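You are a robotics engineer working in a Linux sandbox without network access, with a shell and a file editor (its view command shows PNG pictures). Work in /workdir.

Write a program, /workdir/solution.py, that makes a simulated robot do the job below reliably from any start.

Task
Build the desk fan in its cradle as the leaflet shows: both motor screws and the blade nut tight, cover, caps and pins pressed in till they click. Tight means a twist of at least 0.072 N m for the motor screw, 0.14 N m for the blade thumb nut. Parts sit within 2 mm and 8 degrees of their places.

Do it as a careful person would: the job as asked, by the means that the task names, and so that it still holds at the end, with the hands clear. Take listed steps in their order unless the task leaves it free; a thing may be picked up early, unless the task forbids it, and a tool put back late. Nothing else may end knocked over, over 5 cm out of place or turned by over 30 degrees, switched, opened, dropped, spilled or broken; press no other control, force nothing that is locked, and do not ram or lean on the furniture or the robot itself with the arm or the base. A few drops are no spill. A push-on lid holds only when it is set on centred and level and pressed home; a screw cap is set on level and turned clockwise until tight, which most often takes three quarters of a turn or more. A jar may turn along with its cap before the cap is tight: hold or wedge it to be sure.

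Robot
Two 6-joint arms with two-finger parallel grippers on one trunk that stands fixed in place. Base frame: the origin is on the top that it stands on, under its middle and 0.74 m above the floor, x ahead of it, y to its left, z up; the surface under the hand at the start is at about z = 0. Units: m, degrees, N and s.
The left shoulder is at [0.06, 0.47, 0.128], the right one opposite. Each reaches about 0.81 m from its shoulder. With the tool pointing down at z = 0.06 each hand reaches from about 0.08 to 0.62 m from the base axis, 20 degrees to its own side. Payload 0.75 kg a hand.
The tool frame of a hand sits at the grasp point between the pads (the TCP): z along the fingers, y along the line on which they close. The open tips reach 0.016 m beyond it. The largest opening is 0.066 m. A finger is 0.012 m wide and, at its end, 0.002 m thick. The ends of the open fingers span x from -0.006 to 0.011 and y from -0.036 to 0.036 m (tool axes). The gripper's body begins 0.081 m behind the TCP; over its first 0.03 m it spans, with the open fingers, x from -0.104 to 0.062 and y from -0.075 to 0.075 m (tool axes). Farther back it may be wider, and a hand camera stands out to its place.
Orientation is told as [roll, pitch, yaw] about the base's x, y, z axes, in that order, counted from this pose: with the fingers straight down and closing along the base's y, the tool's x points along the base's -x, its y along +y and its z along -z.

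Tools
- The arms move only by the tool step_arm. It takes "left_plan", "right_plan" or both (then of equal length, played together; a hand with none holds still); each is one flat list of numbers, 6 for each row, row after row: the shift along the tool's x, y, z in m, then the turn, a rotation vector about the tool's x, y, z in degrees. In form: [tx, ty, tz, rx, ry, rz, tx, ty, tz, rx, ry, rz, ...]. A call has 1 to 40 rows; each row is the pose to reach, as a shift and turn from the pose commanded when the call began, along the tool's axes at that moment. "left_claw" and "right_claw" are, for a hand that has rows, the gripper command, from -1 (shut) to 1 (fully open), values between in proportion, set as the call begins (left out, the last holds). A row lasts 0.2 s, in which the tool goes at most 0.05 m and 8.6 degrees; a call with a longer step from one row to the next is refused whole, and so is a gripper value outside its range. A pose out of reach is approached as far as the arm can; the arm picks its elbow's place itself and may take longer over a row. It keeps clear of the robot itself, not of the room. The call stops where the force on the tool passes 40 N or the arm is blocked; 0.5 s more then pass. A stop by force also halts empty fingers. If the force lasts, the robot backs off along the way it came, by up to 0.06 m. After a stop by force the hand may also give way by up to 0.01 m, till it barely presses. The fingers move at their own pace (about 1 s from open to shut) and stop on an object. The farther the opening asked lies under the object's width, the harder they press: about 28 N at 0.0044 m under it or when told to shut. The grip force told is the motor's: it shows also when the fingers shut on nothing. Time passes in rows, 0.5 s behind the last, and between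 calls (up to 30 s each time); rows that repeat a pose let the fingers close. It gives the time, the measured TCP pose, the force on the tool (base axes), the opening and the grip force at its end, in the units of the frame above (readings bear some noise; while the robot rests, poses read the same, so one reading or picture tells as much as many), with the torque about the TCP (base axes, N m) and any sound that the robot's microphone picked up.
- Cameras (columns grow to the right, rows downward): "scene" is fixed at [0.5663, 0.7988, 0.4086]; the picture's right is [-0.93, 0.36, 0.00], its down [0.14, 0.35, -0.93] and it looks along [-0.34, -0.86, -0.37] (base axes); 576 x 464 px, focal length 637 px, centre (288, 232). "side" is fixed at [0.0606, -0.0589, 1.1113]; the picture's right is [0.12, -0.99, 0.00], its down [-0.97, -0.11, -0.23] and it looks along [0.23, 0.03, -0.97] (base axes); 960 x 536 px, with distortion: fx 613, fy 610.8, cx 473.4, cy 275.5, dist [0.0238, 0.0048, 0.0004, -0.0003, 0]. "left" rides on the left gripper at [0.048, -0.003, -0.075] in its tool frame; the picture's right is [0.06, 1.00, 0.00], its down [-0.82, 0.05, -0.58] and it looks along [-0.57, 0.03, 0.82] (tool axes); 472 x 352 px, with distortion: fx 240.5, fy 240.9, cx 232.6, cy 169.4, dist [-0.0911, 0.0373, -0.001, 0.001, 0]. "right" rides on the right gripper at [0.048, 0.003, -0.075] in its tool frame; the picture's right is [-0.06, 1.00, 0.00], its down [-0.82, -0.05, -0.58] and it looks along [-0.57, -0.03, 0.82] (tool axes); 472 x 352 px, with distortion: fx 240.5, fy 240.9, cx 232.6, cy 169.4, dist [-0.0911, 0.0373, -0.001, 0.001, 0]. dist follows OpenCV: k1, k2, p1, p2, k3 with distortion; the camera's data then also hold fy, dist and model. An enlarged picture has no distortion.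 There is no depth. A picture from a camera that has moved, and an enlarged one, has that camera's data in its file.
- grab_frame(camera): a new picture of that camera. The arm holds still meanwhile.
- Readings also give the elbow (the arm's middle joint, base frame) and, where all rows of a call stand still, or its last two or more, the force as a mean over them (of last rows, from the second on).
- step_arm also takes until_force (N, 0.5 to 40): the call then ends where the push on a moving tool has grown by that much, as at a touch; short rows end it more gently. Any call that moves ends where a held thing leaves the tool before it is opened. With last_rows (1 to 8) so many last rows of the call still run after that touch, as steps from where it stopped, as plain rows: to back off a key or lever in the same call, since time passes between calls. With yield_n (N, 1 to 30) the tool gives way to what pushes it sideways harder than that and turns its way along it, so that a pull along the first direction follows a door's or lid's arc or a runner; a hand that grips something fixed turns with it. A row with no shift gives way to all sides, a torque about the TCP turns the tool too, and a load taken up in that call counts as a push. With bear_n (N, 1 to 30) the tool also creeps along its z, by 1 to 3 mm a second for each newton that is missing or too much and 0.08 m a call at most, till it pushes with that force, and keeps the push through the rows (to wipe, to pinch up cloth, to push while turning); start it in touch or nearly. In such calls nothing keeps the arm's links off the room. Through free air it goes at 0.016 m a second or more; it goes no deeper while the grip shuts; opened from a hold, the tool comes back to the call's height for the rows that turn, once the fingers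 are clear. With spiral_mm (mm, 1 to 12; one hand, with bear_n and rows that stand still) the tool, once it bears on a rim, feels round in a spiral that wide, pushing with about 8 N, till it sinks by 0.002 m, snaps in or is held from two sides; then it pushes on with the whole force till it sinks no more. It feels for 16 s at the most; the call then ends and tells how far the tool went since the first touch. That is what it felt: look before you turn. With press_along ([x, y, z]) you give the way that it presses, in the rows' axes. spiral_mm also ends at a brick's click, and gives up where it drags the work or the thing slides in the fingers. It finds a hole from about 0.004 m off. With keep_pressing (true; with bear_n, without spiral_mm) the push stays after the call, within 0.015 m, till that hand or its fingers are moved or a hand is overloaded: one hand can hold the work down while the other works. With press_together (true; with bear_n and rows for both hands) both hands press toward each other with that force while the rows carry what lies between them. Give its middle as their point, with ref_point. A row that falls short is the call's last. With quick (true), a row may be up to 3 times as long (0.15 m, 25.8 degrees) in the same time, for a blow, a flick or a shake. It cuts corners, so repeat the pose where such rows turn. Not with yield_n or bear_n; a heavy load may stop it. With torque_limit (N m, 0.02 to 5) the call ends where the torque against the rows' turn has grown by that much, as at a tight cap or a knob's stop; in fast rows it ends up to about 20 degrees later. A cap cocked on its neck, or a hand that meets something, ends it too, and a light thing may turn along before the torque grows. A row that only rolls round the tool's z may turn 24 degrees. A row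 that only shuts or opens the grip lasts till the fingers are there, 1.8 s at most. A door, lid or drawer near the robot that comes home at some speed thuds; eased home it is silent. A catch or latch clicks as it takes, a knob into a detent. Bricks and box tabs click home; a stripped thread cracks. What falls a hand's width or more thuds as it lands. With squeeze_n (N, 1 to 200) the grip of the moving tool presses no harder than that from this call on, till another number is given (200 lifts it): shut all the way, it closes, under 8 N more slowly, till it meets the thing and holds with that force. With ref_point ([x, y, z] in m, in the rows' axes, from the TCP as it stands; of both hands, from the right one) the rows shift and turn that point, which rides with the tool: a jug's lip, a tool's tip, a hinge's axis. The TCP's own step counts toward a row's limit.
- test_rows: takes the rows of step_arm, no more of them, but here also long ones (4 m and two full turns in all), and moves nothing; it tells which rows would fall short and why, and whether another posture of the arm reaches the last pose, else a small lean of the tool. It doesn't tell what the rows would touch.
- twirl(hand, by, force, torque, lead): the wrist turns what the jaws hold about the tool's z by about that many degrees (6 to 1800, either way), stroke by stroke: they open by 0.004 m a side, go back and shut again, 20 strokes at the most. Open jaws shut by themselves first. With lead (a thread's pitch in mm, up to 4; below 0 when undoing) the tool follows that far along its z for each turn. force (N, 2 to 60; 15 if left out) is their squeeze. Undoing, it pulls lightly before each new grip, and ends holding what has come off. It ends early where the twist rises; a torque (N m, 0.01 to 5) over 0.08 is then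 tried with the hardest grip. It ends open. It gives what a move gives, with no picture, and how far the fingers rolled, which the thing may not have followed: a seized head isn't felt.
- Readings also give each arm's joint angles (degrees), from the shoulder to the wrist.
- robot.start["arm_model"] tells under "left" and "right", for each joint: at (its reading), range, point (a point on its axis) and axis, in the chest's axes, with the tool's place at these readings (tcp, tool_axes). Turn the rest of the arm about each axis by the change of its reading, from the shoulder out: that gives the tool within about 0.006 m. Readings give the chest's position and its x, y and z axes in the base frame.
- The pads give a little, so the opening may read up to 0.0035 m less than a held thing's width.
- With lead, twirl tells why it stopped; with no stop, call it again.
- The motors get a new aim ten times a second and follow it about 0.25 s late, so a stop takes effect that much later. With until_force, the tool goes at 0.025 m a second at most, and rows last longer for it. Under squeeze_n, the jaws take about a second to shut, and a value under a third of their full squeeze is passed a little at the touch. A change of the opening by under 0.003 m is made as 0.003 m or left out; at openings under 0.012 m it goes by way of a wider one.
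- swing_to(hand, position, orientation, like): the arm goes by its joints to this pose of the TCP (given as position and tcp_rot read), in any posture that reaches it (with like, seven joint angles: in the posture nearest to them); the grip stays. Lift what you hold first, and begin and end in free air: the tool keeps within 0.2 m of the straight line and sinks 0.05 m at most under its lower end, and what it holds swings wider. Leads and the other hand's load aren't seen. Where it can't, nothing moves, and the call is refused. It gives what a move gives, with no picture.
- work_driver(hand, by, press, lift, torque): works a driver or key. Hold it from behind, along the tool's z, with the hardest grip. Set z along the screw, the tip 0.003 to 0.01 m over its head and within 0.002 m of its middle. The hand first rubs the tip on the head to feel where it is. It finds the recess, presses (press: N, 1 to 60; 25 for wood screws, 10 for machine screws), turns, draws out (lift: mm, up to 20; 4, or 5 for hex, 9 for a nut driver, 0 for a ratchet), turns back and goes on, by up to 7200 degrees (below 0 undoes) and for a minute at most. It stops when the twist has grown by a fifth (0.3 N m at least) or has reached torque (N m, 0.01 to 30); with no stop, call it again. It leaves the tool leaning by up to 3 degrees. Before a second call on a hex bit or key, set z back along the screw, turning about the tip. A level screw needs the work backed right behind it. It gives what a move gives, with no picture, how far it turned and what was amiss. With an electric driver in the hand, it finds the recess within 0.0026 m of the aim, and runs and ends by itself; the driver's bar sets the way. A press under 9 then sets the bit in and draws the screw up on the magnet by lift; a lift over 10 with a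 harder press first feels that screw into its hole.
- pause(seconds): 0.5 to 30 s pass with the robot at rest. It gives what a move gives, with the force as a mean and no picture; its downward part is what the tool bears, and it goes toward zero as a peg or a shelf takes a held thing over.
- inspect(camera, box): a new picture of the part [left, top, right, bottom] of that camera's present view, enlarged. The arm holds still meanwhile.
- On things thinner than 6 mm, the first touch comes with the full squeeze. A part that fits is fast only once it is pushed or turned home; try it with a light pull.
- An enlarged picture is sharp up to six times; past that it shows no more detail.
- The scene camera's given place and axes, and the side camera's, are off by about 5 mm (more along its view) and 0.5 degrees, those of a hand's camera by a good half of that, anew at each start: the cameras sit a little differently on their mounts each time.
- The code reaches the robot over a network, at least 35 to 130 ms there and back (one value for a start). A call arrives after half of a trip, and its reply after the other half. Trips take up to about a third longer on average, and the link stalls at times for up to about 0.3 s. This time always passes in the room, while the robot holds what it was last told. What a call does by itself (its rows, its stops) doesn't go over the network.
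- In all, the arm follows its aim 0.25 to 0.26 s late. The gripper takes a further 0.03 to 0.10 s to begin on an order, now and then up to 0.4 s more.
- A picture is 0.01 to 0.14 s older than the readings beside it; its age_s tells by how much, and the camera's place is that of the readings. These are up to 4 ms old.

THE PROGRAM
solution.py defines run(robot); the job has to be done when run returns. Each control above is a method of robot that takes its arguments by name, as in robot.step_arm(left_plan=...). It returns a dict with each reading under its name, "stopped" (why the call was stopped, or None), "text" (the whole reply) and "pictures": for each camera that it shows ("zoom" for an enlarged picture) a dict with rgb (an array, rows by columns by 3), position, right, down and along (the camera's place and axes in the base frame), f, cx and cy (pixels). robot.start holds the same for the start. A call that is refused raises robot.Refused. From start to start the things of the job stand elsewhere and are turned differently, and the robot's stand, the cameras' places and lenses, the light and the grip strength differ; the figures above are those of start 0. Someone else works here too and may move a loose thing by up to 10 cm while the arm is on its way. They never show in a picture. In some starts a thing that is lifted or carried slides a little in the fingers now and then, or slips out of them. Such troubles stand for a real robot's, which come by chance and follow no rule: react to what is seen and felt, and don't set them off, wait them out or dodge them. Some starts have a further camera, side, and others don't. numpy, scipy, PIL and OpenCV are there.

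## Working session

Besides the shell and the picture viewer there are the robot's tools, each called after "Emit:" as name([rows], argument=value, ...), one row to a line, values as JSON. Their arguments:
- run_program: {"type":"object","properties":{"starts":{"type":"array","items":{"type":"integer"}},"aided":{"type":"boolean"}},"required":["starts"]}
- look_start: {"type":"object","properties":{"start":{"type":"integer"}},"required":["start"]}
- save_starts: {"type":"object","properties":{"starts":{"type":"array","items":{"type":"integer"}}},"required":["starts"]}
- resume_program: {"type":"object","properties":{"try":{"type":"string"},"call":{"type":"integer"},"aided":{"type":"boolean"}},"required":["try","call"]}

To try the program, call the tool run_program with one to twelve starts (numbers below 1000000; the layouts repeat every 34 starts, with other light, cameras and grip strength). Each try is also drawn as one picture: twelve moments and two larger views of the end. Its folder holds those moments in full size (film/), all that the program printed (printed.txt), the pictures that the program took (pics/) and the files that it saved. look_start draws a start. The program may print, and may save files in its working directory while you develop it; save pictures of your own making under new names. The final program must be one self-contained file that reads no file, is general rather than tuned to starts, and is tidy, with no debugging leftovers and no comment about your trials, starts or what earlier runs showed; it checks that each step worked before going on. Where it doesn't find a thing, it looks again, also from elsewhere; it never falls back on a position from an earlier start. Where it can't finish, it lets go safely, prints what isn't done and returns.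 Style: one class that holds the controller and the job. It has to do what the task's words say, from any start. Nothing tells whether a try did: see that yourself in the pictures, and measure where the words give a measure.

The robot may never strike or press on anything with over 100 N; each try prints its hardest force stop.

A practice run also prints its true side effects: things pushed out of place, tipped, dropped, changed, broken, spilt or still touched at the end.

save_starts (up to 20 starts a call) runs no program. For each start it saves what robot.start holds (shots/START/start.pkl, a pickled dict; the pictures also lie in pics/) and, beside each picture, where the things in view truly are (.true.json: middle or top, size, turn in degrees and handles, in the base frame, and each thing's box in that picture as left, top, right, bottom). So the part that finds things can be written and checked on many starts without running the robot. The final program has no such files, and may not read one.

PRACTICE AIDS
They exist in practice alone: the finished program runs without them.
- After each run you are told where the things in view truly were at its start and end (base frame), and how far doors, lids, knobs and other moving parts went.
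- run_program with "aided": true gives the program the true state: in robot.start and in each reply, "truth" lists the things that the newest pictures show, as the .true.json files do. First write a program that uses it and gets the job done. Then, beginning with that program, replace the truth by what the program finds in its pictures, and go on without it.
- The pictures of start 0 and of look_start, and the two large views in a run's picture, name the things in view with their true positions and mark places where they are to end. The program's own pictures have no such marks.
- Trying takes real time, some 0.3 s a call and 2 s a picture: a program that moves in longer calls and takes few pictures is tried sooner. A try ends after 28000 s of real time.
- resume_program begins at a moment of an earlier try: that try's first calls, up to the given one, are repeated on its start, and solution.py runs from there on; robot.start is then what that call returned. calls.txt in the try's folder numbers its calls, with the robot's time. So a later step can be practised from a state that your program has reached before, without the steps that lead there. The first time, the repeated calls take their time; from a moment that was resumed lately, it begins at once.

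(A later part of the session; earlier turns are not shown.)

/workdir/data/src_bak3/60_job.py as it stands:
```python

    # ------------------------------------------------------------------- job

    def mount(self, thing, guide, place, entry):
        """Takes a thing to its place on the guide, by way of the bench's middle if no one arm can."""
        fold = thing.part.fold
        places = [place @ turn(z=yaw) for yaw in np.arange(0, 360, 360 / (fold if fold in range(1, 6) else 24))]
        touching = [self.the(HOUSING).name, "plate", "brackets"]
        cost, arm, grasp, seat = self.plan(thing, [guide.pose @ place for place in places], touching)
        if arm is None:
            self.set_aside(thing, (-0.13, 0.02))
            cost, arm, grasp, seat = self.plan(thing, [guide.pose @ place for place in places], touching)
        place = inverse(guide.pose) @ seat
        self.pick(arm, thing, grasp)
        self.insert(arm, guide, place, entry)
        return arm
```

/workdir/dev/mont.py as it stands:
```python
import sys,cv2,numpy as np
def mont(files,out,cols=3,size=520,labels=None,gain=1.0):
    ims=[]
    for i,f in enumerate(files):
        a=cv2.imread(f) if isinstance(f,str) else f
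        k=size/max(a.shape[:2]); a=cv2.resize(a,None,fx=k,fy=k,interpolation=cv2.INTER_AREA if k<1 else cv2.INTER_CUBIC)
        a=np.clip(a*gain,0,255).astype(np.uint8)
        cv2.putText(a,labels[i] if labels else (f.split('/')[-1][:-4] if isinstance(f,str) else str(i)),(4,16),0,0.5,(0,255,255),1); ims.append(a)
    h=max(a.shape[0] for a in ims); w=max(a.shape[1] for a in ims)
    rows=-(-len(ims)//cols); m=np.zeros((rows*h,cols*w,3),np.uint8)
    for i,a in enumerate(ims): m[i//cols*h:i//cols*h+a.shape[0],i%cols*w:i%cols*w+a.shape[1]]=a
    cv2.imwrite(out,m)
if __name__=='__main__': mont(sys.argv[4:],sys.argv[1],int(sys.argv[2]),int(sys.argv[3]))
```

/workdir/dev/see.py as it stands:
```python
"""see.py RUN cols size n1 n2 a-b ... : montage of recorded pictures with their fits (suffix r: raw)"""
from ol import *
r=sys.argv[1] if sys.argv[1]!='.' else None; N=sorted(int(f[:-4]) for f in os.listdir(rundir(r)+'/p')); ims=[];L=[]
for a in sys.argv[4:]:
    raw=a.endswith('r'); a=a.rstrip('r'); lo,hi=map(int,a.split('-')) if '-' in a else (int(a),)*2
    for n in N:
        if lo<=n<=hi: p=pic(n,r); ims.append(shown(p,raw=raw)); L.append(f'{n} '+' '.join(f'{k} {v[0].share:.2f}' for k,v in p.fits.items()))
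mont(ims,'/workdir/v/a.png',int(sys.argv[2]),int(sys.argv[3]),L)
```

```bash
cd /workdir; cat src/54_plan.py src/55_handle.py
```

```text
    # -------------------------------------------------------------- planning

    @staticmethod
    def grasps(thing, rough):
        """The ways to hold a thing, as tool poses in its frame; rough ones only serve to move it about the bench."""
        part, ways = thing.part, []
        spare = min(part.spare, 7 * MM) if rough else part.spare

        def add(ends, cost=0.0, width=part.width, spare=spare):
            ways.append(SimpleNamespace(pose=ends @ DOWN @ shift(*-FINGER_ENDS), width=width, opening=width + spare,
                                        cost=cost, rough=rough))

        if part is DRIVER:
            add(shift(*part.hold) @ turn(y=-14) @ shift(z=-0.014))
        elif part is ROTOR:
            for gap, closing, lean in itertools.product(range(106, 466, 72), ACROSS, (0, 15, -15, 30, -30)[:5 if rough else 1]):
                add(turn(z=gap) @ shift(5 * MM, 0, part.hold[2]) @ turn(z=closing) @ turn(y=lean))
        elif part is NUT and not rough:
            for closing in part.closings:
                add(shift(*part.hold) @ turn(z=closing) @ shift(-FINGER_ENDS[0]))
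        elif part is PIN or part.lies and tilt(thing.pose) > 30:
            standing, holds = not 20 < tilt(thing.pose) < 160, part.holds[:3 if rough else 1]
            skews = range(0, 360, 30) if standing else (0, 22, -22)[:3 if rough else 1]
            leans = range(-50, 51, 10) if tilt(thing.pose) < 160 else (30, -30)
            for (along, width, depth, cost), lean, closing, skew in itertools.product(holds, leans, ACROSS, skews):
                centre = shift(z=along * MM) @ turn(y=tilt(thing.pose)) @ turn(z=skew)
                ends = centre @ turn(y=lean) @ shift(-lean / 20 * MM, 0, -depth * MM) @ turn(z=closing)
                askew = bool(skew) and not standing
                add(ends, cost + 2 * askew, (width + 1.5 * askew) * MM, spare + askew * MM)
        else:
            offsets = {COVER.name: (0, 20, -20, 40, -40, 56, -56), BATTERY.name: (0, 13, -13, 25, -25)}.get(part.name, (0,))
            offsets = offsets if rough else offsets[:3 if part is COVER else 1]
            steepest = 60 if rough and part not in (HOUSING, GUARD) else 40
            for closing, lean, offset in itertools.product(part.closings, range(-steepest, steepest + 1, 10), offsets):
                ends = shift(*part.hold) @ turn(z=closing) @ shift(offset * MM, 0, 3 * MM * abs(np.sin(lean * DEG)))
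                add(ends @ turn(y=lean), abs(offset) / 8)
        return ways

    def ease(self, arm, poses, width, touching, brush=0.5):
        """How awkward it is for the arm to take the tool poses; infinite where it can't.

        brush: how deep (mm) the fingers may brush what stands beside them.
        """
        postures = []
        for pose in poses:
            postures.append(posture(arm.base, pose))
            if postures[-1] is None:
                return np.inf
        body, fingers = (gaps.min() / MM for gaps in self.clearance(arm, postures, width, None, touching, True))
        if body < 8 or fingers < -brush:
            return np.inf
        margins = np.minimum(postures - LOWEST, HIGHEST - postures).min(0) / DEG
        return (np.maximum(1 - margins / (10, 10, 22, 20, 22, 20), 0) ** 2).sum() * 6 \
            + max(1 - body / 30, 0) ** 2 * 3 + max(1 - fingers / 5, 0) ** 2 * 8 + ((180 - tilt(poses[0])) / 17) ** 2

    def picks(self, thing, rough=False, pose=None, ignore=()):
        """The feasible ways to take the thing up, the easiest first: (cost, arm, grasp)."""
        there = thing if pose is None else SimpleNamespace(part=thing.part, pose=pose)
        picks = []
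        for arm, grasp in itertools.product(self.arms, self.grasps(there, rough)):
            tool = there.pose @ grasp.pose
            cost = grasp.cost + self.ease(arm, [tool, tool @ shift(z=-0.05), raised(tool, 0.025)], grasp.opening,
                                          [thing.name, *ignore], 1.5 if rough else 0.5)
            cost += 12 * sum(norm((tool - failed)[:3, :3].ravel()) < 0.3 and norm((tool - failed)[:3, 3]) < 0.012
                             for failed in thing.failed)
            if cost < np.inf:
                picks.append((cost, arm, grasp))
        return sorted(picks, key=lambda pick: pick[0])

    def plan(self, thing, picks, seats, touching=()):
        """The best way to take the thing to one of the seats, or None."""
        best = None
        for cost, arm, grasp in picks[:80]:
            for seat in seats if best is None or cost < best.cost - 0.1 else ():
                poses = [seat @ grasp.pose, raised(seat @ grasp.pose, 0.045)]
                total = cost + self.ease(arm, poses, grasp.width + 6 * MM, [thing.name, *touching])
                if total < (best.cost if best else np.inf):
                    best = SimpleNamespace(cost=total, arm=arm, grasp=grasp, seat=seat)
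        return best

    def free_spots(self, thing):
        """Places on the bare bench with room for the thing, those between the arms first."""
        grid = np.array([(x, y, 0) for x in np.arange(-0.2, 0.21, 0.015) for y in np.arange(-0.36, 0.37, 0.015)])
        room = self.gaps(grid, [thing.name]) - max(thing.part.radius, thing.part.model.middle[2] + 4 * MM)
        between = (self.left.base[:3, 3] + self.right.base[:3, 3]) / 2 * (1, 1, 0) + (0.14, 0, 0)
        spots = []
        for spot in grid[np.argsort(norm(grid - between) + 6 * np.maximum(0.035 - room, 0) + 9 * (room < 0.012))[:(room >= 0.012).sum()]]:
            if all(norm(spot - other) > 0.055 for other in spots):
                spots.append(spot)
        return spots[:16]

    def plan_aside(self, thing, picks, seats, touching):
        """The best way to put the thing on the bare bench, so that it can go from there to one of the seats."""
        part, rest, spare = thing.part, shift(), None
        if part.lies:
            rest = lie(part, 0, -115 if tilt(thing.pose) > 160 else -part.lies[0][1])
            rest = raised(rest, -apply(rest, part.model.points)[:, 2].min())
        for spot in self.free_spots(thing):
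            rests = [shift(*spot) @ turn(z=yaw) @ rest for yaw in range(0, 360, 30)]
            if part.lies and seats and tilt(rest) < 100:
                spare = spare or self.plan(thing, picks, rests)
                rests = [rest for rest in rests if self.goes_on(thing, rest, seats, touching)]
            way = self.plan(thing, picks, rests)
            if way and (part.lies or not seats or self.goes_on(thing, way.seat, seats, touching)):
                return way
            spare = spare or way
        return spare

    def goes_on(self, thing, pose, seats, touching):
        """Whether the thing could be taken with ease from the pose to one of the seats."""
        way = self.plan(thing, self.picks(thing, pose=pose), seats, touching)
        return way is not None and way.cost < 17

    # -------------------------------------------------------------- handling

    def pick(self, arm, thing, grasp):
        """Takes the thing up, steered by the camera."""
        part = thing.part
        self.park(self.other(arm))
        self.set_claw(arm, grasp.opening)
        depth = max(self.blocks[thing.name][:, 6].max() * MM - apply(thing.pose @ grasp.pose, FINGER_ENDS)[2], 0)
        thing.failed.append(thing.pose @ grasp.pose)
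        self.travel(arm, thing.pose @ grasp.pose @ shift(z=-depth - 0.035), rest=2)
        if not self.locate(arm, thing, 10):
            raise Trouble(f"the {part.name} isn't where it was")
        self.glide(arm, thing.pose @ grasp.pose @ shift(z=-0.018), rest=2)
        if not self.locate(arm, thing, 2) and not self.locate(arm, thing, 6):
            raise Trouble(f"the {part.name} isn't where it was")
        goal = thing.pose @ grasp.pose
        self.settle(arm, goal @ shift(z=-0.011), 0.6 if part is ROTOR else 0.9, height=2)
        lag = arm.lag.copy()
        self.glide(arm, goal, 0.004, rest=2)
        if part is not ROTOR:
            self.settle(arm, goal, 0.9, height=0.7, tries=3)
        arm.lag = lag
        self.set_claw(arm, 0)
        pose = inverse(self.tool(arm)) @ thing.pose
        pose[1, 3] -= apply(pose @ grasp.pose, FINGER_ENDS)[1]
        arm.load = SimpleNamespace(thing=thing, part=part, pose=pose, taken=pose, width=grasp.width,
                                   home=self.tool(arm) @ pose, hold=inverse(pose))
        if grasp.rough and part.lies and 3 * MM < arm.width < 15 * MM:
            arm.load.width = arm.width
        if not self.holds(arm):
            arm.load = None
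            self.set_claw(arm, grasp.opening)
            raise Trouble(f"the fingers missed the {part.name}")
        del self.blocks[thing.name]
        self.glide(arm, raised(self.tool(arm), 0.078 if part is DRIVER else 0.022), 0.005, rest=1)
        if not self.check_load(arm) and not grasp.rough:
            raise Trouble(f"the {part.name} isn't seen in the fingers")
        thing.failed.pop()

    def lower(self, arm, seat, entry):
        """Lowers the held thing onto the seat till it gets there or stops; returns how far (mm) it stays above."""
        load = arm.load
        push = self.pushing(arm, seat[:3, 3], 3)
        for stage in np.linspace(entry + 2, 0, int(entry / (20 if entry > 30 else 6)) + 2)[1:]:
            self.glide(arm, raised(seat, stage * MM) @ inverse(load.pose), 0.003, rest=2, push=push, learn=False)
            height = ((self.tool(arm) @ load.pose)[2, 3] - seat[2, 3]) / MM
            if height > stage + 2.5:
                break
        return height

    def insert(self, arm, guide, place, entry, proud):
        """Takes the held thing to its place in the guide's frame.

        entry: how far (mm) above its place it first meets something. proud: how far above it may stay.
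        """
        load = arm.load

        def goal(height):
            return raised(guide.pose @ place, height * MM) @ inverse(load.pose)

        self.travel(arm, goal(entry + 22), rest=2)
        for attempt in range(13):
            for height in (entry + 8, entry + 2)[attempt > 0:]:
                self.check_load(arm)
                if guide.part is not None and load.part not in (COVER, GUARD, PIN):
                    self.locate(arm, guide, 2)
                self.glide(arm, goal(height), 0.006, rest=2)
            nudge = shift(*apply(turn(z=137.5 * attempt), (0.65 * MM * np.sqrt(attempt), 0, 0)))
            self.settle(arm, nudge @ goal(entry + 2), 0.45, load.pose[:3, 3], 1.0)
            if self.lower(arm, nudge @ guide.pose @ place, entry) < proud:
                return
            self.relax(arm)
            self.glide(arm, goal(entry + 7), 0.004, rest=2, learn=False)
        raise Trouble(f"the {load.part.name} doesn't go in")

    def let_go(self, arm, back=0.03):
        load = arm.load
        self.relax(arm)
        self.note_thing(load.thing, self.tool(arm) @ load.pose)
        arm.load = None
        self.set_claw(arm, load.width + (4 if load.part is BATTERY else 24 if load.part is DRIVER else 7) * MM)
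        self.glide(arm, self.tool(arm) @ shift(z=-back), 0.006, rest=2)

    def put_down(self, arm, seat, hold):
        """Sets the held thing down where it came from, or on the bare bench.

        hold: the tool's pose in the thing's frame as it was taken. If the thing has turned in the
        fingers since, and has no way up or can't be levelled, the hand keeps to that.
        """
        load, thing = arm.load, arm.load.thing
        if thing.part in (DRIVER, SCREW) and tilt(seat) < 30:
            self.insert(arm, BENCH_TOP, seat, 68 if thing.part is DRIVER else 10, 6)
        else:
            self.travel(arm, raised(seat @ hold, 0.03), rest=2)
            self.check_load(arm)
            if tilt(seat) > 30 or posture(arm.base, seat @ inverse(load.pose)) is None:
                lowest = [(apply(pose, load.part.balls[:, :3])[:, 2] - load.part.balls[:, 3]).min()
                          for pose in (seat, seat @ hold @ load.pose)]
                seat = raised(seat @ hold @ load.pose, lowest[0] - lowest[1])
            self.glide(arm, raised(seat, 6 * MM) @ inverse(load.pose), 0.006, rest=2)
            self.lower(arm, seat, 3)
        self.let_go(arm, 0.09 if thing.part is DRIVER else 0.03)
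        self.note_thing(thing, seat)

    def set_aside(self, thing, seats=(), touching=(), neighbours=True):
        """Moves a thing to the open bench, first making room for the fingers if there is none."""
        picks = self.picks(thing, True)
        if not picks and neighbours:
            loose = [other for other in self.things if other is not thing and other.name in self.blocks
                     and not other.fitted and other.part not in (DRIVER, SCREW)]
            for other in sorted(loose, key=lambda other: self.gaps(self.middle(thing), blocks=self.blocks[other.name]))[:3]:
                if self.picks(thing, True, ignore=[other.name]) and self.picks(other, True):
                    return self.persist(other, self.set_aside, other, neighbours=False)
        way = self.plan_aside(thing, picks, seats, touching) if picks else None
        if way is None:
            return self.shove(thing)
        self.pick(way.arm, thing, way.grasp)
        self.put_down(way.arm, way.seat, way.grasp.pose)
        if thing.part.lies:
            self.find(thing)

    def stand_up(self, thing):
        """Puts a screw that has fallen back in the rack, or a tipped motor back on its base."""
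        if thing.part is SCREW:
            standing = [screw.pose[:3, 3] for screw in self.all_of(SCREW) if screw.pose is not None]
            spots = [spot for spot in POSTS[:4] if norm(standing - spot).min() > 0.01]
        else:
            spots = self.free_spots(thing)[:6]
        way = self.fetch(thing, [shift(*spot) @ turn(z=yaw) for spot in spots for yaw in range(0, 360, 30)], ["rack"])
        self.insert(way.arm, BENCH_TOP, way.seat, *(9, 5) if thing.part is SCREW else (3, 3))
        self.let_go(way.arm)
        thing.part = MOTOR if thing.part is TIPPED_MOTOR else thing.part
        self.note_thing(thing, way.seat)
        if not self.look_at(thing, True):
            raise Trouble(f"the {thing.part.name} doesn't stand")

    def shove(self, thing):
        raise Trouble(f"the fingers can't get at the {thing.part.name}")

    def fetch(self, thing, seats, touching):
        """Takes the thing up in a way that suits one of the seats, by way of the open bench if need be.

        A thing that will hide the housing is fetched only after a look at that from where the hand will be.
        """
        for relays in range(5):
            way = self.plan(thing, self.picks(thing), seats, touching)
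            if way is not None and (way.cost < 24 or relays or thing.part in (SCREW, DRIVER)):
                if thing.part in (COVER, GUARD):
                    self.park(self.other(way.arm))
                    self.set_claw(way.arm, way.grasp.opening)
                    self.travel(way.arm, raised(way.seat @ way.grasp.pose, 0.04), rest=2)
                    self.locate(way.arm, self.the(HOUSING), 4)
                self.pick(way.arm, thing, way.grasp)
                way.grasp.pose = inverse(way.arm.load.pose)
                way = self.plan(thing, [(0, way.arm, way.grasp)], seats, touching)
                if way is None:
                    raise Trouble(f"the {thing.part.name} has turned in the fingers")
                return way
            self.set_aside(thing, seats, touching)
        raise Trouble(f"no way to take the {thing.part.name} to its place")

    def thumb(self, arm, thing, top, since):
        """Presses on the top (mm) of a thing with shut fingers till it snaps in; tells whether it did."""
        spot, near = apply(thing.pose, (0, 0, top * MM)), [other.name for other in self.things if other.fitted] + [thing.name]
        ways = [(each, lying(*spot[:2], yaw, spot[2]) @ DOWN @ shift(*-FINGER_ENDS)) for each in self.arms for yaw in range(0, 360, 30)]
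        arm, goal = min(ways, key=lambda way: self.ease(way[0], [way[1], raised(way[1], 0.03)], 0, near) + 4 * (way[0] is not arm))
        self.park(self.other(arm))
        self.set_claw(arm, 0)
        self.travel(arm, raised(goal, 0.025), rest=2)
        self.settle(arm, raised(goal, 0.005), 0.8)
        for height in self.press(arm, goal, FINGER_ENDS, range(3, 29, 2)):
            if self.sounded("snap", since):
                break
        self.relax(arm)
        self.glide(arm, raised(self.tool(arm), 0.03), 0.006, rest=2)
        return self.sounded("snap", since)

    def sounded(self, sound, since):
        return any(sound in heard for heard in self.heard[since:])

    # -------------------------------------------------------------- recovery

    def recover(self):
        """Frees both hands and lifts them clear, after a step went wrong."""
        for arm in self.arms:
            if arm.load is not None and not self.holds(arm):
                thing, last = arm.load.thing, self.tool(arm) @ arm.load.pose
                self.note_thing(thing, raised(last, arm.load.home[2, 3] - last[2, 3]))
                arm.load = None
            if self.room(arm, self.angles(arm)) < 0.02:
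                self.relax(arm)
                if arm.load is None:
                    self.set_claw(arm, arm.width + 5 * MM)
                    self.glide(arm, self.tool(arm) @ shift(z=-0.03), 0.006, learn=False)
                with contextlib.suppress(Trouble):
                    self.glide(arm, raised(self.tool(arm), 0.03), 0.006, learn=False)
        for arm in self.arms:
            if arm.load is not None:
                self.park(self.other(arm))
                self.put_down(arm, arm.load.home, arm.load.hold)

    def persist(self, thing, step, *arguments, **options):
        """Does a step with a thing; if that goes wrong, looks for the thing afresh and tries again."""
        for attempt in range(6):
            try:
                if attempt:
                    self.recover()
                if thing is not None and (attempt or thing.pose is None):
                    self.find(thing)
                return step(*arguments, **options)
            except Trouble as trouble:
                print(f"{self.reply['clock']:.0f} s: {trouble}")
                if attempt == 5:
                    raise
```

```bash
cd /workdir; cat src/60_job.py; cat dev/run.py
```

```text
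    # ------------------------------------------------------------------- job

    def prepare(self):
        """Calibrates both arms and finds the leaflet."""
        self.park(self.right)
        self.match_readings()
        pictures = []
        for arm in self.arms:
            self.park(self.other(arm))
            self.calibrate(arm)
            self.go_and_see(arm, (0.19, 0, 0.03), 0.36, 0.15, (24, 10 * arm.side), 5)
            pictures.append(self.picture(arm))
        self.note_leaflet(pictures)

    def survey(self):
        """Finds the parts."""
        del self.things[1:]
        pictures = self.sweep(SPOTS)
        for part in (HOUSING, GUARD, COVER, ROTOR, MOTOR, BATTERY, BOARD, HUB, NUT, WHEEL):
            self.add_thing(part, self.detect(part, pictures))
        for spot in POSTS[:2]:
            self.add_thing(SCREW, shift(*spot))
        for _ in range(4):
            self.add_thing(PIN, None)
        self.find_pins(pictures)

    def clear_up(self):
        """Takes stray pins out of the cradle and off other parts."""
        def in_the_way(pin):
            points = apply(pin.pose, np.linspace((0, 0, 0), (0, 0, 0.03), 6)) * (1, 1, 0)
            if self.gaps(points, blocks=HOUSING.blocks).min() < 8 * MM:
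                return True
            parts = [self.blocks[thing.name] for thing in self.things if thing.part is not PIN and thing.pose is not None]
            return self.gaps(points, blocks=np.vstack(parts)).min() < 0 and bool(self.picks(pin, True))

        def clear(pin):
            if in_the_way(pin):
                self.set_aside(pin, holes)
            if in_the_way(pin):
                raise Trouble("a push pin is still in the way")

        holes = [shift(0.058 * a, 0.029 + 0.058 * b, 0.05) @ turn(z=yaw) for a, b in CORNERS[2:] for yaw in range(0, 360, 30)]
        if any(pin.pose is None for pin in self.all_of(PIN)):
            flat = [thing.pose[:2, 3] for thing in (self.the(ROTOR), self.the(HUB)) if thing.pose is not None]
            self.find_pins(self.sweep([(0.02, 0.06), (0.02, -0.06), *flat]))
        for pin in self.all_of(PIN):
            if pin.pose is not None:
                self.persist(pin, clear, pin)

    def mount(self, thing, guide, spots, entry, proud):
        """Takes a thing to one of the spots (mm) on the guide and checks that it sits there."""
        if thing.part is not PIN and tilt(thing.pose) > 30:
            self.stand_up(thing)
        fold = thing.part.fold
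        yaws = np.arange(0, 360, 360 / (fold if fold in range(1, 6) else 18))
        seats = [guide.pose @ shift(*np.array(spot) * MM) @ turn(z=yaw) for spot in spots for yaw in yaws]
        fan = [other.name for other in self.things if other.fitted and other.part is not PIN]
        before = guide.pose
        way = self.fetch(thing, seats, fan + ["plate", "brackets"])
        place = inverse(before) @ way.seat
        self.insert(way.arm, guide, place, entry, proud)
        return way.arm, place

    def sits(self, arm, thing, guide, place, proud):
        """Checks that a thing that was let go is at its place, or at most that far (mm) above."""
        if not self.locate(arm, thing, 4, True):
            arm = self.look_at(thing, True)
            if arm is None:
                raise Trouble(f"the {thing.part.name} isn't seen at its place")
        if guide.part is not None:
            self.locate(arm, guide, 2)
        x, y, z = apply(inverse(guide.pose @ place), self.middle(thing)) / MM - thing.part.model.middle / MM
        loose = thing.part is SCREW
        if np.hypot(x, y) > 3 + loose or z > proud + 1 + 2 * loose or tilt(thing.pose) > (22 if loose else 4):
            raise Trouble(f"the {thing.part.name} doesn't sit at its place")
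        if thing.part in (HOUSING, MOTOR):
            self.note_thing(thing, lying(*thing.pose[:2, 3], heading(thing.pose), (guide.pose @ place)[2, 3]))
        elif not loose:
            self.note_thing(thing, guide.pose @ place)

    def fit_in(self, thing, guide, spots, entry, proud, top=None, deeper=0.0):
        """Puts a thing in its place. With a top (mm), it is then pressed there till it snaps in, that much deeper."""
        since = len(self.heard)
        arm, place = self.mount(thing, guide, spots, entry, proud)
        self.let_go(arm)
        if top is None:
            self.sits(arm, thing, guide, place, proud)
        else:
            self.note_thing(thing, guide.pose @ place)
            if not self.sounded("snap", since) and not self.thumb(arm, thing, top, since):
                raise Trouble(f"the {thing.part.name} doesn't snap in")
            self.note_thing(thing, raised(thing.pose, -deeper * MM))
        thing.fitted = True

    def put(self, thing, *arguments, **options):
        self.persist(thing, self.fit_in, thing, *arguments, **options)

    def hold_down(self, arm):
        """Presses shut fingers on the floor of the battery bay, so that the driver's magnet can't lift the fan."""
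        spot = apply(self.the(HOUSING).pose, (0.008, -0.05, 0.042))
        outward = lying(*spot[:2], np.degrees(np.arctan2(*(spot - arm.base[:3, 3])[1::-1])), spot[2])
        goal = outward @ turn(y=-28) @ turn(z=-150) @ DOWN @ shift(*-FINGER_ENDS)
        self.set_claw(arm, 0)
        self.travel(arm, goal @ shift(z=-0.03), rest=1)
        self.glide(arm, goal, 0.005, rest=2)
        list(self.press(arm, goal, FINGER_ENDS, (3, 5)))

    def drive_screw(self, arm, screw):
        """Sets the driver's bit in the screw and presses, which runs it, till its clutch clicks."""
        load, motor = arm.load, self.the(MOTOR)
        hole = min((apply(motor.pose, (x, 0, 0.0305)) for x in (0.026, -0.026)), key=lambda hole: norm(hole - self.middle(screw)))
        yaw = np.degrees(np.arctan2(*(hole - arm.base[:3, 3])[1::-1]))

        def goal(height):
            head = apply(screw.pose, (0, 0, 0.017)) if tilt(screw.pose) > 6 and height > 0 else hole
            return lying(*head[:2], yaw, hole[2] + height * MM) @ inverse(load.pose)

        self.travel(arm, goal(25), rest=3)
        for attempt in range(5):
            self.check_load(arm)
            if attempt:
                self.locate(arm, screw, 4, True)
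            nudge = shift(*apply(turn(z=137.5 * attempt), (MM * np.sqrt(attempt), 0, 0)))
            self.glide(arm, nudge @ goal(4), 0.005, rest=2)
            self.settle(arm, nudge @ goal(3), 0.4, load.pose[:3, 3], 1)
            self.glide(arm, raised(nudge @ goal(3), -6 * MM), 0.003, rest=2, push=self.pushing(arm, hole, 2), learn=False)
            since, heights = len(self.heard), []
            for height in self.press(arm, nudge @ goal(-3), load.pose[:3, 3], np.linspace(9, 17, 12), 4):
                heights.append(height)
                if self.sounded("click", since) or height < -9.5 or len(heights) > 5 and heights[-5] - height < 0.7:
                    break
            self.check_load(arm)
            self.relax(arm)
            start = self.tool(arm)
            self.glide(arm, raised(start, 0.014), 0.002, rest=1, learn=False)
            self.glide(arm, raised(start, 0.034), 0.006, rest=2)
            if self.sounded("click", since) and -9.5 < height < -3:
                self.note_thing(screw, shift(*hole - (0, 0, 0.022)))
                screw.tight = True
                return
        raise Trouble("a motor screw doesn't come tight")

    def drive_screws(self):
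        driver, (arm, helper) = self.the(DRIVER), self.arms
        self.pick(arm, driver, self.grasps(driver, False)[0])
        arm.load.home = lying(*apply(arm.load.home, (0, 0, 0.066))[:2], 0, driver.pose[2, 3])
        self.glide(arm, shift(-0.02) @ self.tool(arm), 0.005, rest=1)
        self.hold_down(helper)
        for screw in self.all_of(SCREW):
            if not screw.tight:
                self.drive_screw(arm, screw)
        self.relax(helper)
        self.glide(helper, self.tool(helper) @ shift(z=-0.035), learn=False)
        self.park(helper)
        self.put_down(arm, arm.load.home, arm.load.hold)

    def find_shaft(self):
        """Where the motor's shaft stands in the housing (mm)."""
        housing, motor = self.the(HOUSING), self.the(MOTOR)
        arm = self.look_at(motor)
        if arm is None or not self.locate(arm, housing, 2):
            raise Trouble("the motor isn't seen in the housing")
        return apply(inverse(housing.pose), apply(motor.pose, (0, 0, 0.025)))[:2] / MM

    def screw_nut(self):
        """Sets the nut on the shaft and turns it down, stroke by stroke, till it is tight."""
        nut, housing, shaft = self.the(NUT), self.the(HOUSING), self.shaft
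        fan = [thing.name for thing in self.things if thing.fitted]
        seats = [housing.pose @ shift(*shaft * MM, 0.0451) @ turn(z=yaw) for yaw in range(0, 360, 30)]
        way = self.fetch(nut, seats, fan)
        arm, wound = way.arm, np.degrees(posture(way.arm.base, way.seat @ way.grasp.pose)[5]) + 145
        self.insert(arm, housing, inverse(housing.pose) @ way.seat @ turn(z=wound), 4, 2.5)
        axis, ends = self.tool(arm) @ arm.load.pose, FINGER_ENDS * (0, 0, 1)
        self.note_thing(nut, axis)
        arm.load = None
        for stroke in range(12):
            list(self.press(arm, self.tool(arm), ends, (2,), 1))
            try:
                self.roll(arm, 145 - np.degrees(self.angles(arm)[5]), sink=MM, torque_limit=0.1)
            except Trouble as stop:
                if "torque" in str(stop) and stroke > 3 and self.tighten(arm):
                    break
            self.set_claw(arm, 0.036)
            self.roll(arm, -145 - np.degrees(self.angles(arm)[5]))
            goal = lying(*axis[:2, 3], heading(self.tool(arm) @ DOWN), housing.pose[2, 3] + 0.0441) @ DOWN @ shift(*-ends)
            self.settle(arm, goal, 0.7, ends, 1.5, 5)
            self.set_claw(arm, 0)
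            if not 0.02 < arm.width < 0.028:
                raise Trouble("the blade nut isn't on the shaft")
        else:
            raise Trouble("the blade nut doesn't come tight")
        self.relax(arm)
        self.set_claw(arm, 0.038)
        self.glide(arm, raised(self.tool(arm), 0.03), 0.006, rest=2)
        self.note_thing(nut, housing.pose @ shift(*shaft * MM, 0.0401) @ turn(z=heading(self.tool(arm))))
        nut.fitted = True

    def tighten(self, arm):
        """Turns the nut on slowly; tells whether the wrist's spring then bears well over the twist that is asked."""
        for _ in range(20):
            if np.degrees(self.angles(arm)[5]) > 158:
                break
            if self.roll(arm, 2, 2, 1) > 1.6:
                return True
        return False

    def set_screws(self):
        for screw, x in zip(self.all_of(SCREW), (26, -26)):
            self.put(screw, self.the(MOTOR), [(x, 0, 13)], 8.4, 2.5)

    def set_rotor(self):
        self.shaft = self.persist(None, self.find_shaft)
        self.put(self.the(ROTOR), self.the(HOUSING), [(*self.shaft, 30.1)], 19, 3)

    def set_pins(self):
        guard, holes = self.the(GUARD), [(58.2 * a, 58.2 * b, 4) for a, b in CORNERS]
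        for pin in self.all_of(PIN):
            self.put(pin, guard, holes, 15, 6, top=32, deeper=8)
            holes.remove(min(holes, key=lambda hole: norm(apply(guard.pose, np.array(hole) * MM) - pin.pose[:3, 3])))

    def steps(self):
        """The steps of the job by name, in their order."""
        the, put = self.the, self.put
        return {
            "finding the cradle": lambda: self.persist(None, self.prepare),
            "finding the parts": lambda: self.persist(None, self.survey),
            "clearing the cradle": lambda: self.persist(None, self.clear_up),
            "housing": lambda: put(the(HOUSING), BENCH_TOP, [(0, 0, 8)], 16.2, 3),
            "motor": lambda: put(the(MOTOR), the(HOUSING), [(0, 29, 3)], 12.1, 3),
            "setting the motor screws": self.set_screws,
            "tightening the motor screws": lambda: self.persist(None, self.drive_screws),
            "rotor": self.set_rotor,
            "blade nut": lambda: self.persist(the(NUT), self.screw_nut),
            "battery": lambda: put(the(BATTERY), the(HOUSING), [(-29, -72, 38.5)], 7, 1.4),
            "speed board": lambda: put(the(BOARD), the(HOUSING), [(38, -72, 42)], 5, 2.5),
            "battery cover": lambda: put(the(COVER), the(HOUSING), [(0, -70.5, 41)], 13, 2.4, top=19),
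            "speed wheel cap": lambda: put(the(WHEEL), the(HOUSING), [(38, -72, 61.5)], 10, 5.5, top=13),
            "front guard": lambda: put(the(GUARD), the(HOUSING), [(0, 29, 41)], 6, 3),
            "push pins": self.set_pins,
            "hub cap": lambda: put(the(HUB), the(GUARD), [(0, 0, 25)], 3, 3.5, top=11),
        }

    def build(self):
        """Does the job; where it can't finish, lets go and tells what isn't done."""
        steps = self.steps()
        try:
            for name in list(steps):
                steps[name]()
                del steps[name]
            print("The fan is built.")
        except Trouble as trouble:
            print(f"Not done ({trouble}): {', '.join(steps)}.")
            with contextlib.suppress(Trouble):
                self.recover()
        for arm in self.arms:
            with contextlib.suppress(Trouble):
                self.park(arm)


def run(robot):
    FanBuilder(robot).build()
"""development runner: builds the program from src/, logs, checkpoints"""
import sys,os,glob,pickle,traceback,time
sys.path.insert(0,'/workdir/dev')
SRC=''.join(open(f).read() for f in sorted(glob.glob('/workdir/src/*.py')))
open('fan_built.py','w').write(SRC) if os.getcwd().startswith('/workdir/runs') else None
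import linecache; linecache.cache['fan']=(len(SRC),None,SRC.splitlines(True),'fan')
exec(compile(SRC,'fan','exec'),globals())
np.set_printoptions(precision=2,suppress=True,linewidth=160)
RUN=os.path.basename(os.getcwd()); START=int(RUN.split('start')[-1].split('_')[0]) if 'start' in RUN else None
LOG=open('log.txt','w',buffering=1) if START is not None else sys.stdout
T0=time.time()
class Spy:
    def __init__(s,robot): s.r=robot; s.n=0; s.start=robot.start; s.Refused=robot.Refused; s.clock=robot.start.get('clock',0); s.truth=robot.start.get('truth')
    def __getattr__(s,k):
        f=getattr(s.r,k)
        def g(**a):
            out=f(**a); s.n+=1; s.clock=out.get('clock',s.clock)
            if out.get('truth') is not None: s.truth=out['truth']
            if out.get('stopped'): log('STOPPED',k,out['stopped'])
            for l in out.get('text','').split('\n'):
                if 'sound' in l or 'heard' in l or 'short' in l: log('TEXT',l)
            return out
        return g
SPY=None
def log(*a): print(f'[{SPY.n if SPY else 0} {SPY.clock if SPY else 0:.0f}s {time.time()-T0:.0f}r]',*a,file=LOG)
def checkpoint(b,name):
    b.note(b.robot.pause(seconds=.5))
    d={k:v for k,v in b.__dict__.items() if k!='robot'}
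    pickle.dump((SPY.n,d),open(f'/workdir/ck/{START}_{name}.pkl','wb')); log('CHECKPOINT',name,SPY.n); print('ck',name,RUN,SPY.n)
def begin(robot,name=None):
    global SPY
    SPY=Spy(robot)
    if name is None: return FanBuilder(SPY)
    b=FanBuilder.__new__(FanBuilder); SPY.n,d=pickle.load(open(f'/workdir/ck/{START}_{name}.pkl','rb')); b.__dict__.update(d); b.robot=SPY; b.note(robot.start); return b
def guarded(fn):
    def run(robot):
        try: fn(robot)
        except Exception:
            t=traceback.format_exc(); log(t); print('\n'.join(l for l in t.split('\n') if not set(l)<=set(' ^~'))[-700:])
    return run
# ---- parts survive pickling by name; pictures and fits are recorded
PARTS={v.name:v for v in list(globals().values()) if isinstance(v,SimpleNamespace) and hasattr(v,'closings')}
MODELS={**{n:p.model for n,p in PARTS.items()},'cradle':CRADLE,'whirl':WHIRL}
class Pk(pickle.Pickler):
    def persistent_id(s,o):
        if isinstance(o,SimpleNamespace):
            if hasattr(o,'closings'): return ('p',o.name)
            if hasattr(o,'relief'): return ('m',next(n for n,m in MODELS.items() if m is o))
class Un(pickle.Unpickler):
    def persistent_load(s,k): return PARTS.get(k[1]) if k[0]=='p' else MODELS.get(k[1])
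def dump(o,f):
    with open(f,'wb') as h: Pk(h).dump(o)
def load(f): return Un(open(f,'rb')).load()
def checkpoint(b,name):
    b.note(b.robot.pause(seconds=.5))
    dump((SPY.n,{k:v for k,v in b.__dict__.items() if k!='robot'}),f'/workdir/ck/{START}_{name}.pkl'); log('CHECKPOINT',name,SPY.n); print('ck',name,RUN,SPY.n)
def begin(robot,name=None):
    global SPY
    SPY=Spy(robot); record()
    if name is None: return FanBuilder(SPY)
    b=FanBuilder.__new__(FanBuilder); SPY.n,d=load(f'/workdir/ck/{START}_{name}.pkl'); b.heard=[]; b.__dict__.update(d); [a.__dict__.setdefault('adrift',False) for a in b.arms]; b.robot=SPY; b.note(robot.start); b.note_stands(); return b
def P6(X): return step_of(X)/UNITS
def mname(m): return next((n for n,x in MODELS.items() if x is m),'?')
RECENT=[]
def flush(keep=0):
    while len(RECENT)>keep:
        p=RECENT.pop(0); q=SimpleNamespace(**p.__dict__); q.image=cv2.imencode('.jpg',np.clip(p.image+.5,0,255).astype(np.uint8),[1,97,cv2.IMWRITE_JPEG_SAMPLING_FACTOR,cv2.IMWRITE_JPEG_SAMPLING_FACTOR_444])[1]; q.slopes=None
        dump(q,f'p/{p.n:04d}.pkl')
def record():
    os.makedirs('p',exist_ok=True); snap,fit=FanBuilder.snap,FanBuilder.fit
    def snap2(s,*a,**k):
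        p=snap(s,*a,**k); p.n=SPY.n; p.fits={}; RECENT.append(p); flush(30); return p
    def fit2(s,model,pictures,guess,slack,reach,screens=(),prior=None,**k):
        r=fit(s,model,pictures,guess,slack,reach,screens,prior,**k); n=mname(model)
        for p in pictures:
            if hasattr(p,'fits') and (n not in p.fits or r.merit>p.fits[n][0].merit): p.fits[n]=(r,list(screens),guess if prior is None else prior)
        return r
    FanBuilder.snap,FanBuilder.fit=snap2,fit2
def trace(name,show):
    f=getattr(FanBuilder,name)
    def g(s,*a,**k):
        r=f(s,*a,**k); log(name,*show(s,r,*a,**k)); return r
    setattr(FanBuilder,name,g)
def lastfit(part):
    r=RECENT[-1].fits.get(part.name); return (f'share {r[0].share:.2f} ex {r[0].exact:.2f} n {r[0].count:.0f} moved',P6(inverse(r[2])@r[0].pose)) if r else ('nofit',)
def guarded(fn):
    def run(robot):
        try: fn(robot)
        except Exception:
            t=traceback.format_exc(); log(t); print('\n'.join(l for l in t.split('\n') if not set(l)<=set(' ^~'))[-700:])
        flush()
    return run
def things_from_truth(b):
    from truths import truth
    K=dict(housing=HOUSING,eared=MOTOR,screw=SCREW,rotor=ROTOR,nut=NUT,pack=BATTERY,board=BOARD,cover=COVER,wheel=WHEEL,guard=GUARD,pin=PIN,hub=HUB); b.things=b.things[:1]
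    for t in truth(START)[0]:
        P=next((p for k,p in K.items() if k in t['name'] and 'driver' not in t['name']),None)
        if P is PIN: b.add_thing(P,lying(*t['w'][:2],t['yaw'],t['w'][2])@turn(y=80)@shift(z=-.016))
        elif P: b.add_thing(P,lying(*t['w'][:2],t['yaw']+180*(P is ROTOR),.021*(P is SCREW)))
TK={'housing':('housing',23.5),'motor':('eared',23),'tipped motor':('eared',23),'motor screw':('motor screw',8.5),'rotor':('rotor',5),'blade nut':('nut',7),'battery':('pack',9),'speed board':('board',14),'battery cover':('cover',9.5),'speed wheel cap':('wheel',6.5),'front guard':('guard',14),'push pin':('pin',16),'hub cap':('hub',5.5)}
def err(part,pose):
    if not SPY.truth or part.name not in TK: return ()
    k,z=TK[part.name]; m=apply(pose,(0,0,z*MM))/MM; c=[np.array(t[1]) for t in T(k)]
    return ('ERR',np.round(m-min(c,key=lambda c:norm(c-m)),1)) if c else ()
def traces():
    trace('locate',lambda s,r,arm,t,*a,**k:(t.name,r,*lastfit(t.part),*err(t.part,t.pose)))
    trace('check_load',lambda s,r,arm,*a,**k:(arm.load.part.name,'w',arm.width,*lastfit(arm.load.part),*err(arm.load.part,s.tool(arm)@arm.load.pose)))
    trace('settle',lambda s,r,*a,**k:(f'{r:.2f}',))
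    trace('examine',lambda s,r,p,m,*a,**k:(np.round(m/MM),'->',None) if r is None else (np.round(m/MM),'->',p.name,apply(r,p.model.middle)/MM,f'tilt {tilt(r):.0f}',*lastfit(p)[:1]))
    enter('stand_up',lambda s,t:(t.name,))
    trace('lower',lambda s,r,arm,seat,*a:(f'{r:.1f}','off',P6(inverse(seat)@s.tool(arm)@arm.load.pose),'xy',((s.tool(arm)@arm.load.pose)[:2,3]-seat[:2,3])/MM))
    J=open('joints.txt','w',buffering=1); drive=FanBuilder.drive
    def drive2(s,arm,path,push=0.0,rest=0,learn=True,**k):
        a=s.angles(arm); drive(s,arm,path,push,rest,learn,**k)
        print(SPY.n,arm.name,sys._getframe(2).f_code.co_name,len(path),int(np.any(push)),*np.round(np.degrees(np.r_[a,path[-1],s.angles(arm),s.told_angles(arm,arm.aim)+arm.zeros]),3),file=J)
    FanBuilder.drive=drive2
    trace('thumb',lambda s,r,arm,t,*a,**k:(t.name,r))
    trace('detect',lambda s,r,p,*a,**k:(p.name,None if r is None else P6(r)))
    trace('roll',lambda s,r,arm,a,*x,**k:(f'{a:.0f} trail {r:.2f} j6 {np.degrees(arm.read[5]):.1f}',s.reply[arm.name+'_wrist_torque'],arm.width))
    trace('anchor',lambda s,r,arm:(arm.name,arm.adrift,np.degrees(arm.read-s.told_angles(arm,arm.aim)),s.reply[arm.name+'_wrist_torque']))
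    trace('tighten',lambda s,r,*a,**k:(r,))
    enter('pick',lambda s,arm,t,g:(t.name,arm.name,'rough' if g.rough else '',f'lean {180-tilt(t.pose@g.pose):.0f} at',P6(t.pose)[:3]))
    enter('insert',lambda s,arm,g,p,*a:(arm.load.part.name,P6(g.pose@p)))
    enter('set_aside',lambda s,t,*a,**k:(t.name,))
    enter('find',lambda s,t,*a,**k:(t.name,))
    enter('recover',lambda s:())
    press=FanBuilder.press
    def press2(s,*a,**k):
        hs=[]
        try:
            for h in press(s,*a,**k): hs.append(round(float(h),1)); yield h
        finally: log('press',hs)
    FanBuilder.press=press2
    init=Trouble.__init__
    def init2(s,*a): log('TROUBLE',*a); init(s,*a)
    Trouble.__init__=init2
def enter(name,show):
    f=getattr(FanBuilder,name)
    def g(s,*a,**k):
        log('>>',name,*show(s,*a,**k)); return f(s,*a,**k)
    setattr(FanBuilder,name,g)
KEYS='cal survey clear housing motor screws tight rotor nut battery board cover wheel guard pins hub'.split()
class Abort(Exception): pass
def job(robot,after=None,until='hub',limit=2,prep=None):
    b=begin(robot,after); traces(); cks=[]; count=[0]; rec=FanBuilder.recover
    def rec2(s):
        count[0]+=1
        if count[0]>limit: raise Abort()
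        return rec(s)
    FanBuilder.recover=rec2
    if prep: prep(b)
    try:
        for key,(name,step) in list(zip(KEYS,b.steps().items()))[KEYS.index(after)+1 if after else 0:KEYS.index(until)+1]:
            log('=====',name); step()
            b.note(b.robot.pause(seconds=.5)); dump((SPY.n,{k:v for k,v in b.__dict__.items() if k!='robot'}),f'/workdir/ck/{START}_{key}.pkl')
            log('CHECKPOINT',key,SPY.n); cks.append(f'{key}:{SPY.n}')
            open('/workdir/ck/index.txt','a').write(f'{START} {key} {RUN} {SPY.n}\n')
        if until=='hub':
            for arm in b.arms: b.park(arm)
    except Abort: print('ABORT')
    finally: print(RUN,'last ck',cks[-1:] )
    return b
def tr(k): return [(t['centre'],t['yaw'],t['tilt']) for t in SPY.truth or () if k in t['name']]
def claw_trace():
    f=FanBuilder.set_claw
    def g(s,arm,width,**k):
        a=s.tool(arm); f(s,arm,width,**k); log('claw',arm.name,f'{width/MM:.1f} -> {arm.width/MM:.1f} F',s.reply[arm.name+'_finger_force'],'ends',apply(a,FINGER_ENDS)/MM,'then',P6(inverse(a)@s.tool(arm))[:3])
    FanBuilder.set_claw=g
def T(k):
    """truth in the cradle frame (mm), as last seen"""
    from truths import truth
    off=truth(START)[1]
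    return [(t['name'],np.round((np.array(t['centre'])-off)/MM,1).tolist(),t['yaw'],t['tilt']) for t in SPY.truth or () if k in t['name']]
def peek(b,arm,thing,*keys):
    b.picture(arm,[thing.pose[:3,3]],45); log('PEEK',thing.name,P6(thing.pose),*[T(k) for k in keys])
```

```bash
cd /workdir; cp -r src data/src_bak7; dev/lq 066 60 | cut -c1-200; cat dev/lq; cat ck/index.txt | tail -30
```

```text
[327 621s 156r] >> find motor 5
[330 624s 158r] locate motor 5 False share 0.02 ex 0.01 n 3 moved [-0.04 -0.88 -0.64  0.05 -0.05 -1.33] ERR [-45.9 -64.2   9. ]
[332 626s 159r] locate motor 5 False share 0.02 ex 0.02 n 2 moved [-0.19 -0.38 -0.12  0.05 -0.02  0.02] ERR [-45.9 -64.2   9. ]
[336 633s 163r] examine [144. 233.  14.] -> None
[341 637s 167r] detect motor None
[345 646s 173r] examine [182. 281.  14.] -> None
[349 654s 177r] examine [172. 294.  14.] -> None
[353 662s 181r] examine [196. 280.  14.] -> None
[357 670s 185r] examine [184. 295.  14.] -> None
[361 677s 189r] examine [172. 273.  14.] -> None
[381 690s 200r] detect motor None
[385 700s 206r] examine [180. 278.  14.] -> None
[389 709s 210r] examine [80. 87. 14.] -> None
[393 718s 215r] examine [200. 276.  14.] -> None
[399 730s 221r] examine [82. 43. 14.] -> None
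[404 744s 226r] examine [200. 260.  14.] -> None
[408 751s 230r] examine [217. 398.  14.] -> None
[412 760s 235r] examine [96. 86. 14.] -> None
[528 838s 282r] detect motor None
[532 850s 289r] examine [  95. -368.   14.] -> None
[536 862s 293r] examine [ 239. -342.   14.] -> None
[541 875s 298r] examine [192. 298.  14.] -> tipped motor [190.94 296.18  14.  ] tilt 90 share 0.78 ex 0.59 n 83 moved
[541 875s 298r] found tipped motor [ 171.37  284.09   14.   -109.35  -31.05 -109.35]
[541 875s 298r] ===== motor
[541 875s 298r] Traceback (most recent call last):
  File "/workdir/dev/run.py", line 88, in run
    try: fn(robot)
  File "solution.py", line 10, in run
    job(robot,after='housing',until='screws',limit=3,prep=prep)
  File "/workdir/dev/run.py", line 154, in job
    log('=====',name); step()
  File "fan", line 2005, in <lambda>
    "motor": lambda: put(the(MOTOR), the(HOUSING), [(0, 29, 3)], 12.1, 3),
  File "fan", line 1275, in the
    return self.all_of(part)[0]
IndexError: list index out of range
#!/bin/bash
# quiet log: lq [run-prefix] [lines]
d=$(ls -d /workdir/runs/${1}* | tail -1)
grep -v "^ *[~^]*$\|locate.* True share 0.[789]\|locate.*True share 1\|check_load.*share 0.[789]\|check_load.*share 1\|settle 0\|CHECKPOINT\|detect .* \[\| roll \|press \[-\?0...\?\]\|anchor.*False\|STOPPED\|heard" $d/log.txt | tail -${2:-150} | cut -c1-130
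3 board 065_start3 781
2 nut 065_start2 674
1 cover 065_start1 797
3 cover 065_start3 827
4 cover 065_start4 771
3 wheel 065_start3 851
18 nut 065_start18 701
1 wheel 065_start1 831
4 wheel 065_start4 813
2 battery 065_start2 777
3 guard 065_start3 892
18 battery 065_start18 756
4 guard 065_start4 849
1 guard 065_start1 886
18 board 065_start18 786
18 cover 065_start18 827
18 wheel 065_start18 861
18 guard 065_start18 896
2 board 065_start2 988
2 cover 065_start2 1041
3 pins 065_start3 1082
3 hub 065_start3 1121
1 pins 065_start1 1117
1 hub 065_start1 1162
2 wheel 065_start2 1585
2 guard 065_start2 1626
4 pins 065_start4 1259
4 hub 065_start4 1308
2 pins 065_start2 1935
2 hub 065_start2 1979
```

```bash
cd /workdir/dev; cat py; cat off.py 2>/dev/null | head -80; ls; python3 see.py 066_start6 4 380 354-357 537-541
```

```text
#!/bin/bash
# runs python from stdin inside dev with ol imported
cd /workdir/dev; (echo "from ol import *"; cat) > /workdir/dev/_t.py; python3 /workdir/dev/_t.py "$@"
"""offline helpers"""
import sys,pickle,numpy as np,cv2,glob
sys.path.insert(0,'/workdir/dev')
from mont import mont
import lib
def build():
    return ''.join(open(f).read() for f in sorted(glob.glob('/workdir/src/*.py')))
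exec(compile(build(),'fan','exec'),globals())
np.set_printoptions(precision=3,suppress=True,linewidth=160)
B=FanBuilder.__new__(FanBuilder)
def pic(c,width=None,smooth=0.7):
    """a saved camera dict as a picture whose 'tool' frame is the base frame as read"""
    return SimpleNamespace(image=cv2.GaussianBlur(c['rgb'].astype(np.float32),(0,0),smooth),f=c['f'],centre=np.array([c['cx'],c['cy']])-0.5,from_tool=inverse(lib.camT(c)),width=width)
def overlay(p,items,scale=1,gain=1.0,crop=None,screens=()):
    im=cv2.resize(np.clip(p.image*gain,0,255).astype(np.uint8)[:,:,::-1],None,fx=scale,fy=scale,interpolation=cv2.INTER_CUBIC).copy(); al=[]
    for m,X in items:
        P,D,W=B.edges(m,X,p,screens)
        if not len(P): continue
        u,n,s=B.outline(p,X,P,D); o,c=B.match(p,u,n,W,np.maximum(0.7e-3*s,1.5)); al.append(u)
        for a,oo,cc,ss in zip(u,o,c,s):
            ok=cc>2.5 and abs(oo)<3*np.hypot(.25,.08e-3*ss)
            cv2.circle(im,tuple(np.round(((a+.5)*scale-.5)*16).astype(int)),14,(255,0,255) if ok else (0,0,255) if cc>2.5 else (0,255,255),-1,cv2.LINE_AA,4)
    if crop is not None and al:
        u=np.vstack(al)*scale; lo=np.maximum(u.min(0)-crop,0).astype(int); hi=(u.max(0)+crop).astype(int); im=im[lo[1]:hi[1],lo[0]:hi[0]]
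    return im.copy()
def refine(fn,par,free,views,reach=(1.5,1.0,0.7,0.5,0.5),slack=(30,30,30,8,8,8),sig=2.0):
    """views: list of [pictures, pose]; fits the parameters named in free together with the poses"""
    par=dict(par); p0=np.array([par[k] for k in free],float)
    for rc in reach:
        m=fn(**par); ms=[fn(**dict(par,**{k:par[k]+1e-3})) for k in free]
        H=np.eye(len(free))/sig**2; g=(p0-[par[k] for k in free])/sig**2
        for v in views:
            r=B.fit(m,v[0],v[1],slack,rc); v[1]=r.pose; v[2:]=[r]
            A=[];b=[];w=[]
            for p in v[0]:
                P,D,W=B.edges(m,v[1],p)
                if not len(P): continue
                u,n,s=B.outline(p,v[1],P,D); o,c=B.match(p,u,n,W,np.maximum(rc*1e-3*s,1.5))
                cols=[]
                from scipy.spatial import cKDTree
                for m2 in ms:
                    P2,_,_=B.edges(m2,v[1],p); d,i=cKDTree(P2).query(P)
                    u2=B.project(p,apply(v[1],P2[i]))[0]; cols.append(np.where(d<2e-5,((u2-u)*n).sum(1)/s*1e6,0))
                for k in range(6):
                    e=np.zeros(6); e[k]=1e-6; u2=B.project(p,apply(v[1]@motion(e),P))[0]; cols.append(((u2-u)*n).sum(1)/s*1e6)
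                A.append(np.array(cols).T); b.append(o/s*1e3); nz=np.hypot(.25/s*1e3,.08)
                w.append(np.clip((c-1)/4,0,1)*np.clip(1-(o/s*1e3/np.maximum(rc,4*nz))**2,0,1)**2/(3*nz)**2)
            if not A: continue
            A=np.vstack(A);b=np.concatenate(b);w=np.concatenate(w); N=A.T@(A*w[:,None]); r=A.T@(w*b); k=len(free)
            N[k:,k:]+=np.diag(1/(np.array(slack)*np.r_[1,1,1,[17.45]*3])**2)
            S=N[:k,k:]@np.linalg.inv(N[k:,k:]); H+=N[:k,:k]-S@N[k:,:k]; g=g+r[:k]-S@r[k:]
        d=np.linalg.solve(H,g)
        for k,x in zip(free,d): par[k]+=float(x)
    sd=np.sqrt(np.diag(np.linalg.inv(H)))
    print(', '.join(f'{k}={par[k]:.2f}({s:.2f})' for k,s in zip(free,sd)),'| share',[round(float(v[2].share),2) for v in views])
    return par
import inspect as _i
def defaults(fn): return {k:v.default for k,v in _i.signature(fn).parameters.items()}
def handpic(c,mount,width):
    p=pic(c,width); p.from_tool=inverse(mount); p.tool=lib.camT(c)@inverse(mount); return p
__pycache__
_proof.py
_t.py
ed.py
lg
lib.py
lq
lt
mark.py
meas.py
mont.py
off.py
ol.py
plot.py
py
run.py
see.py
truths.py
```

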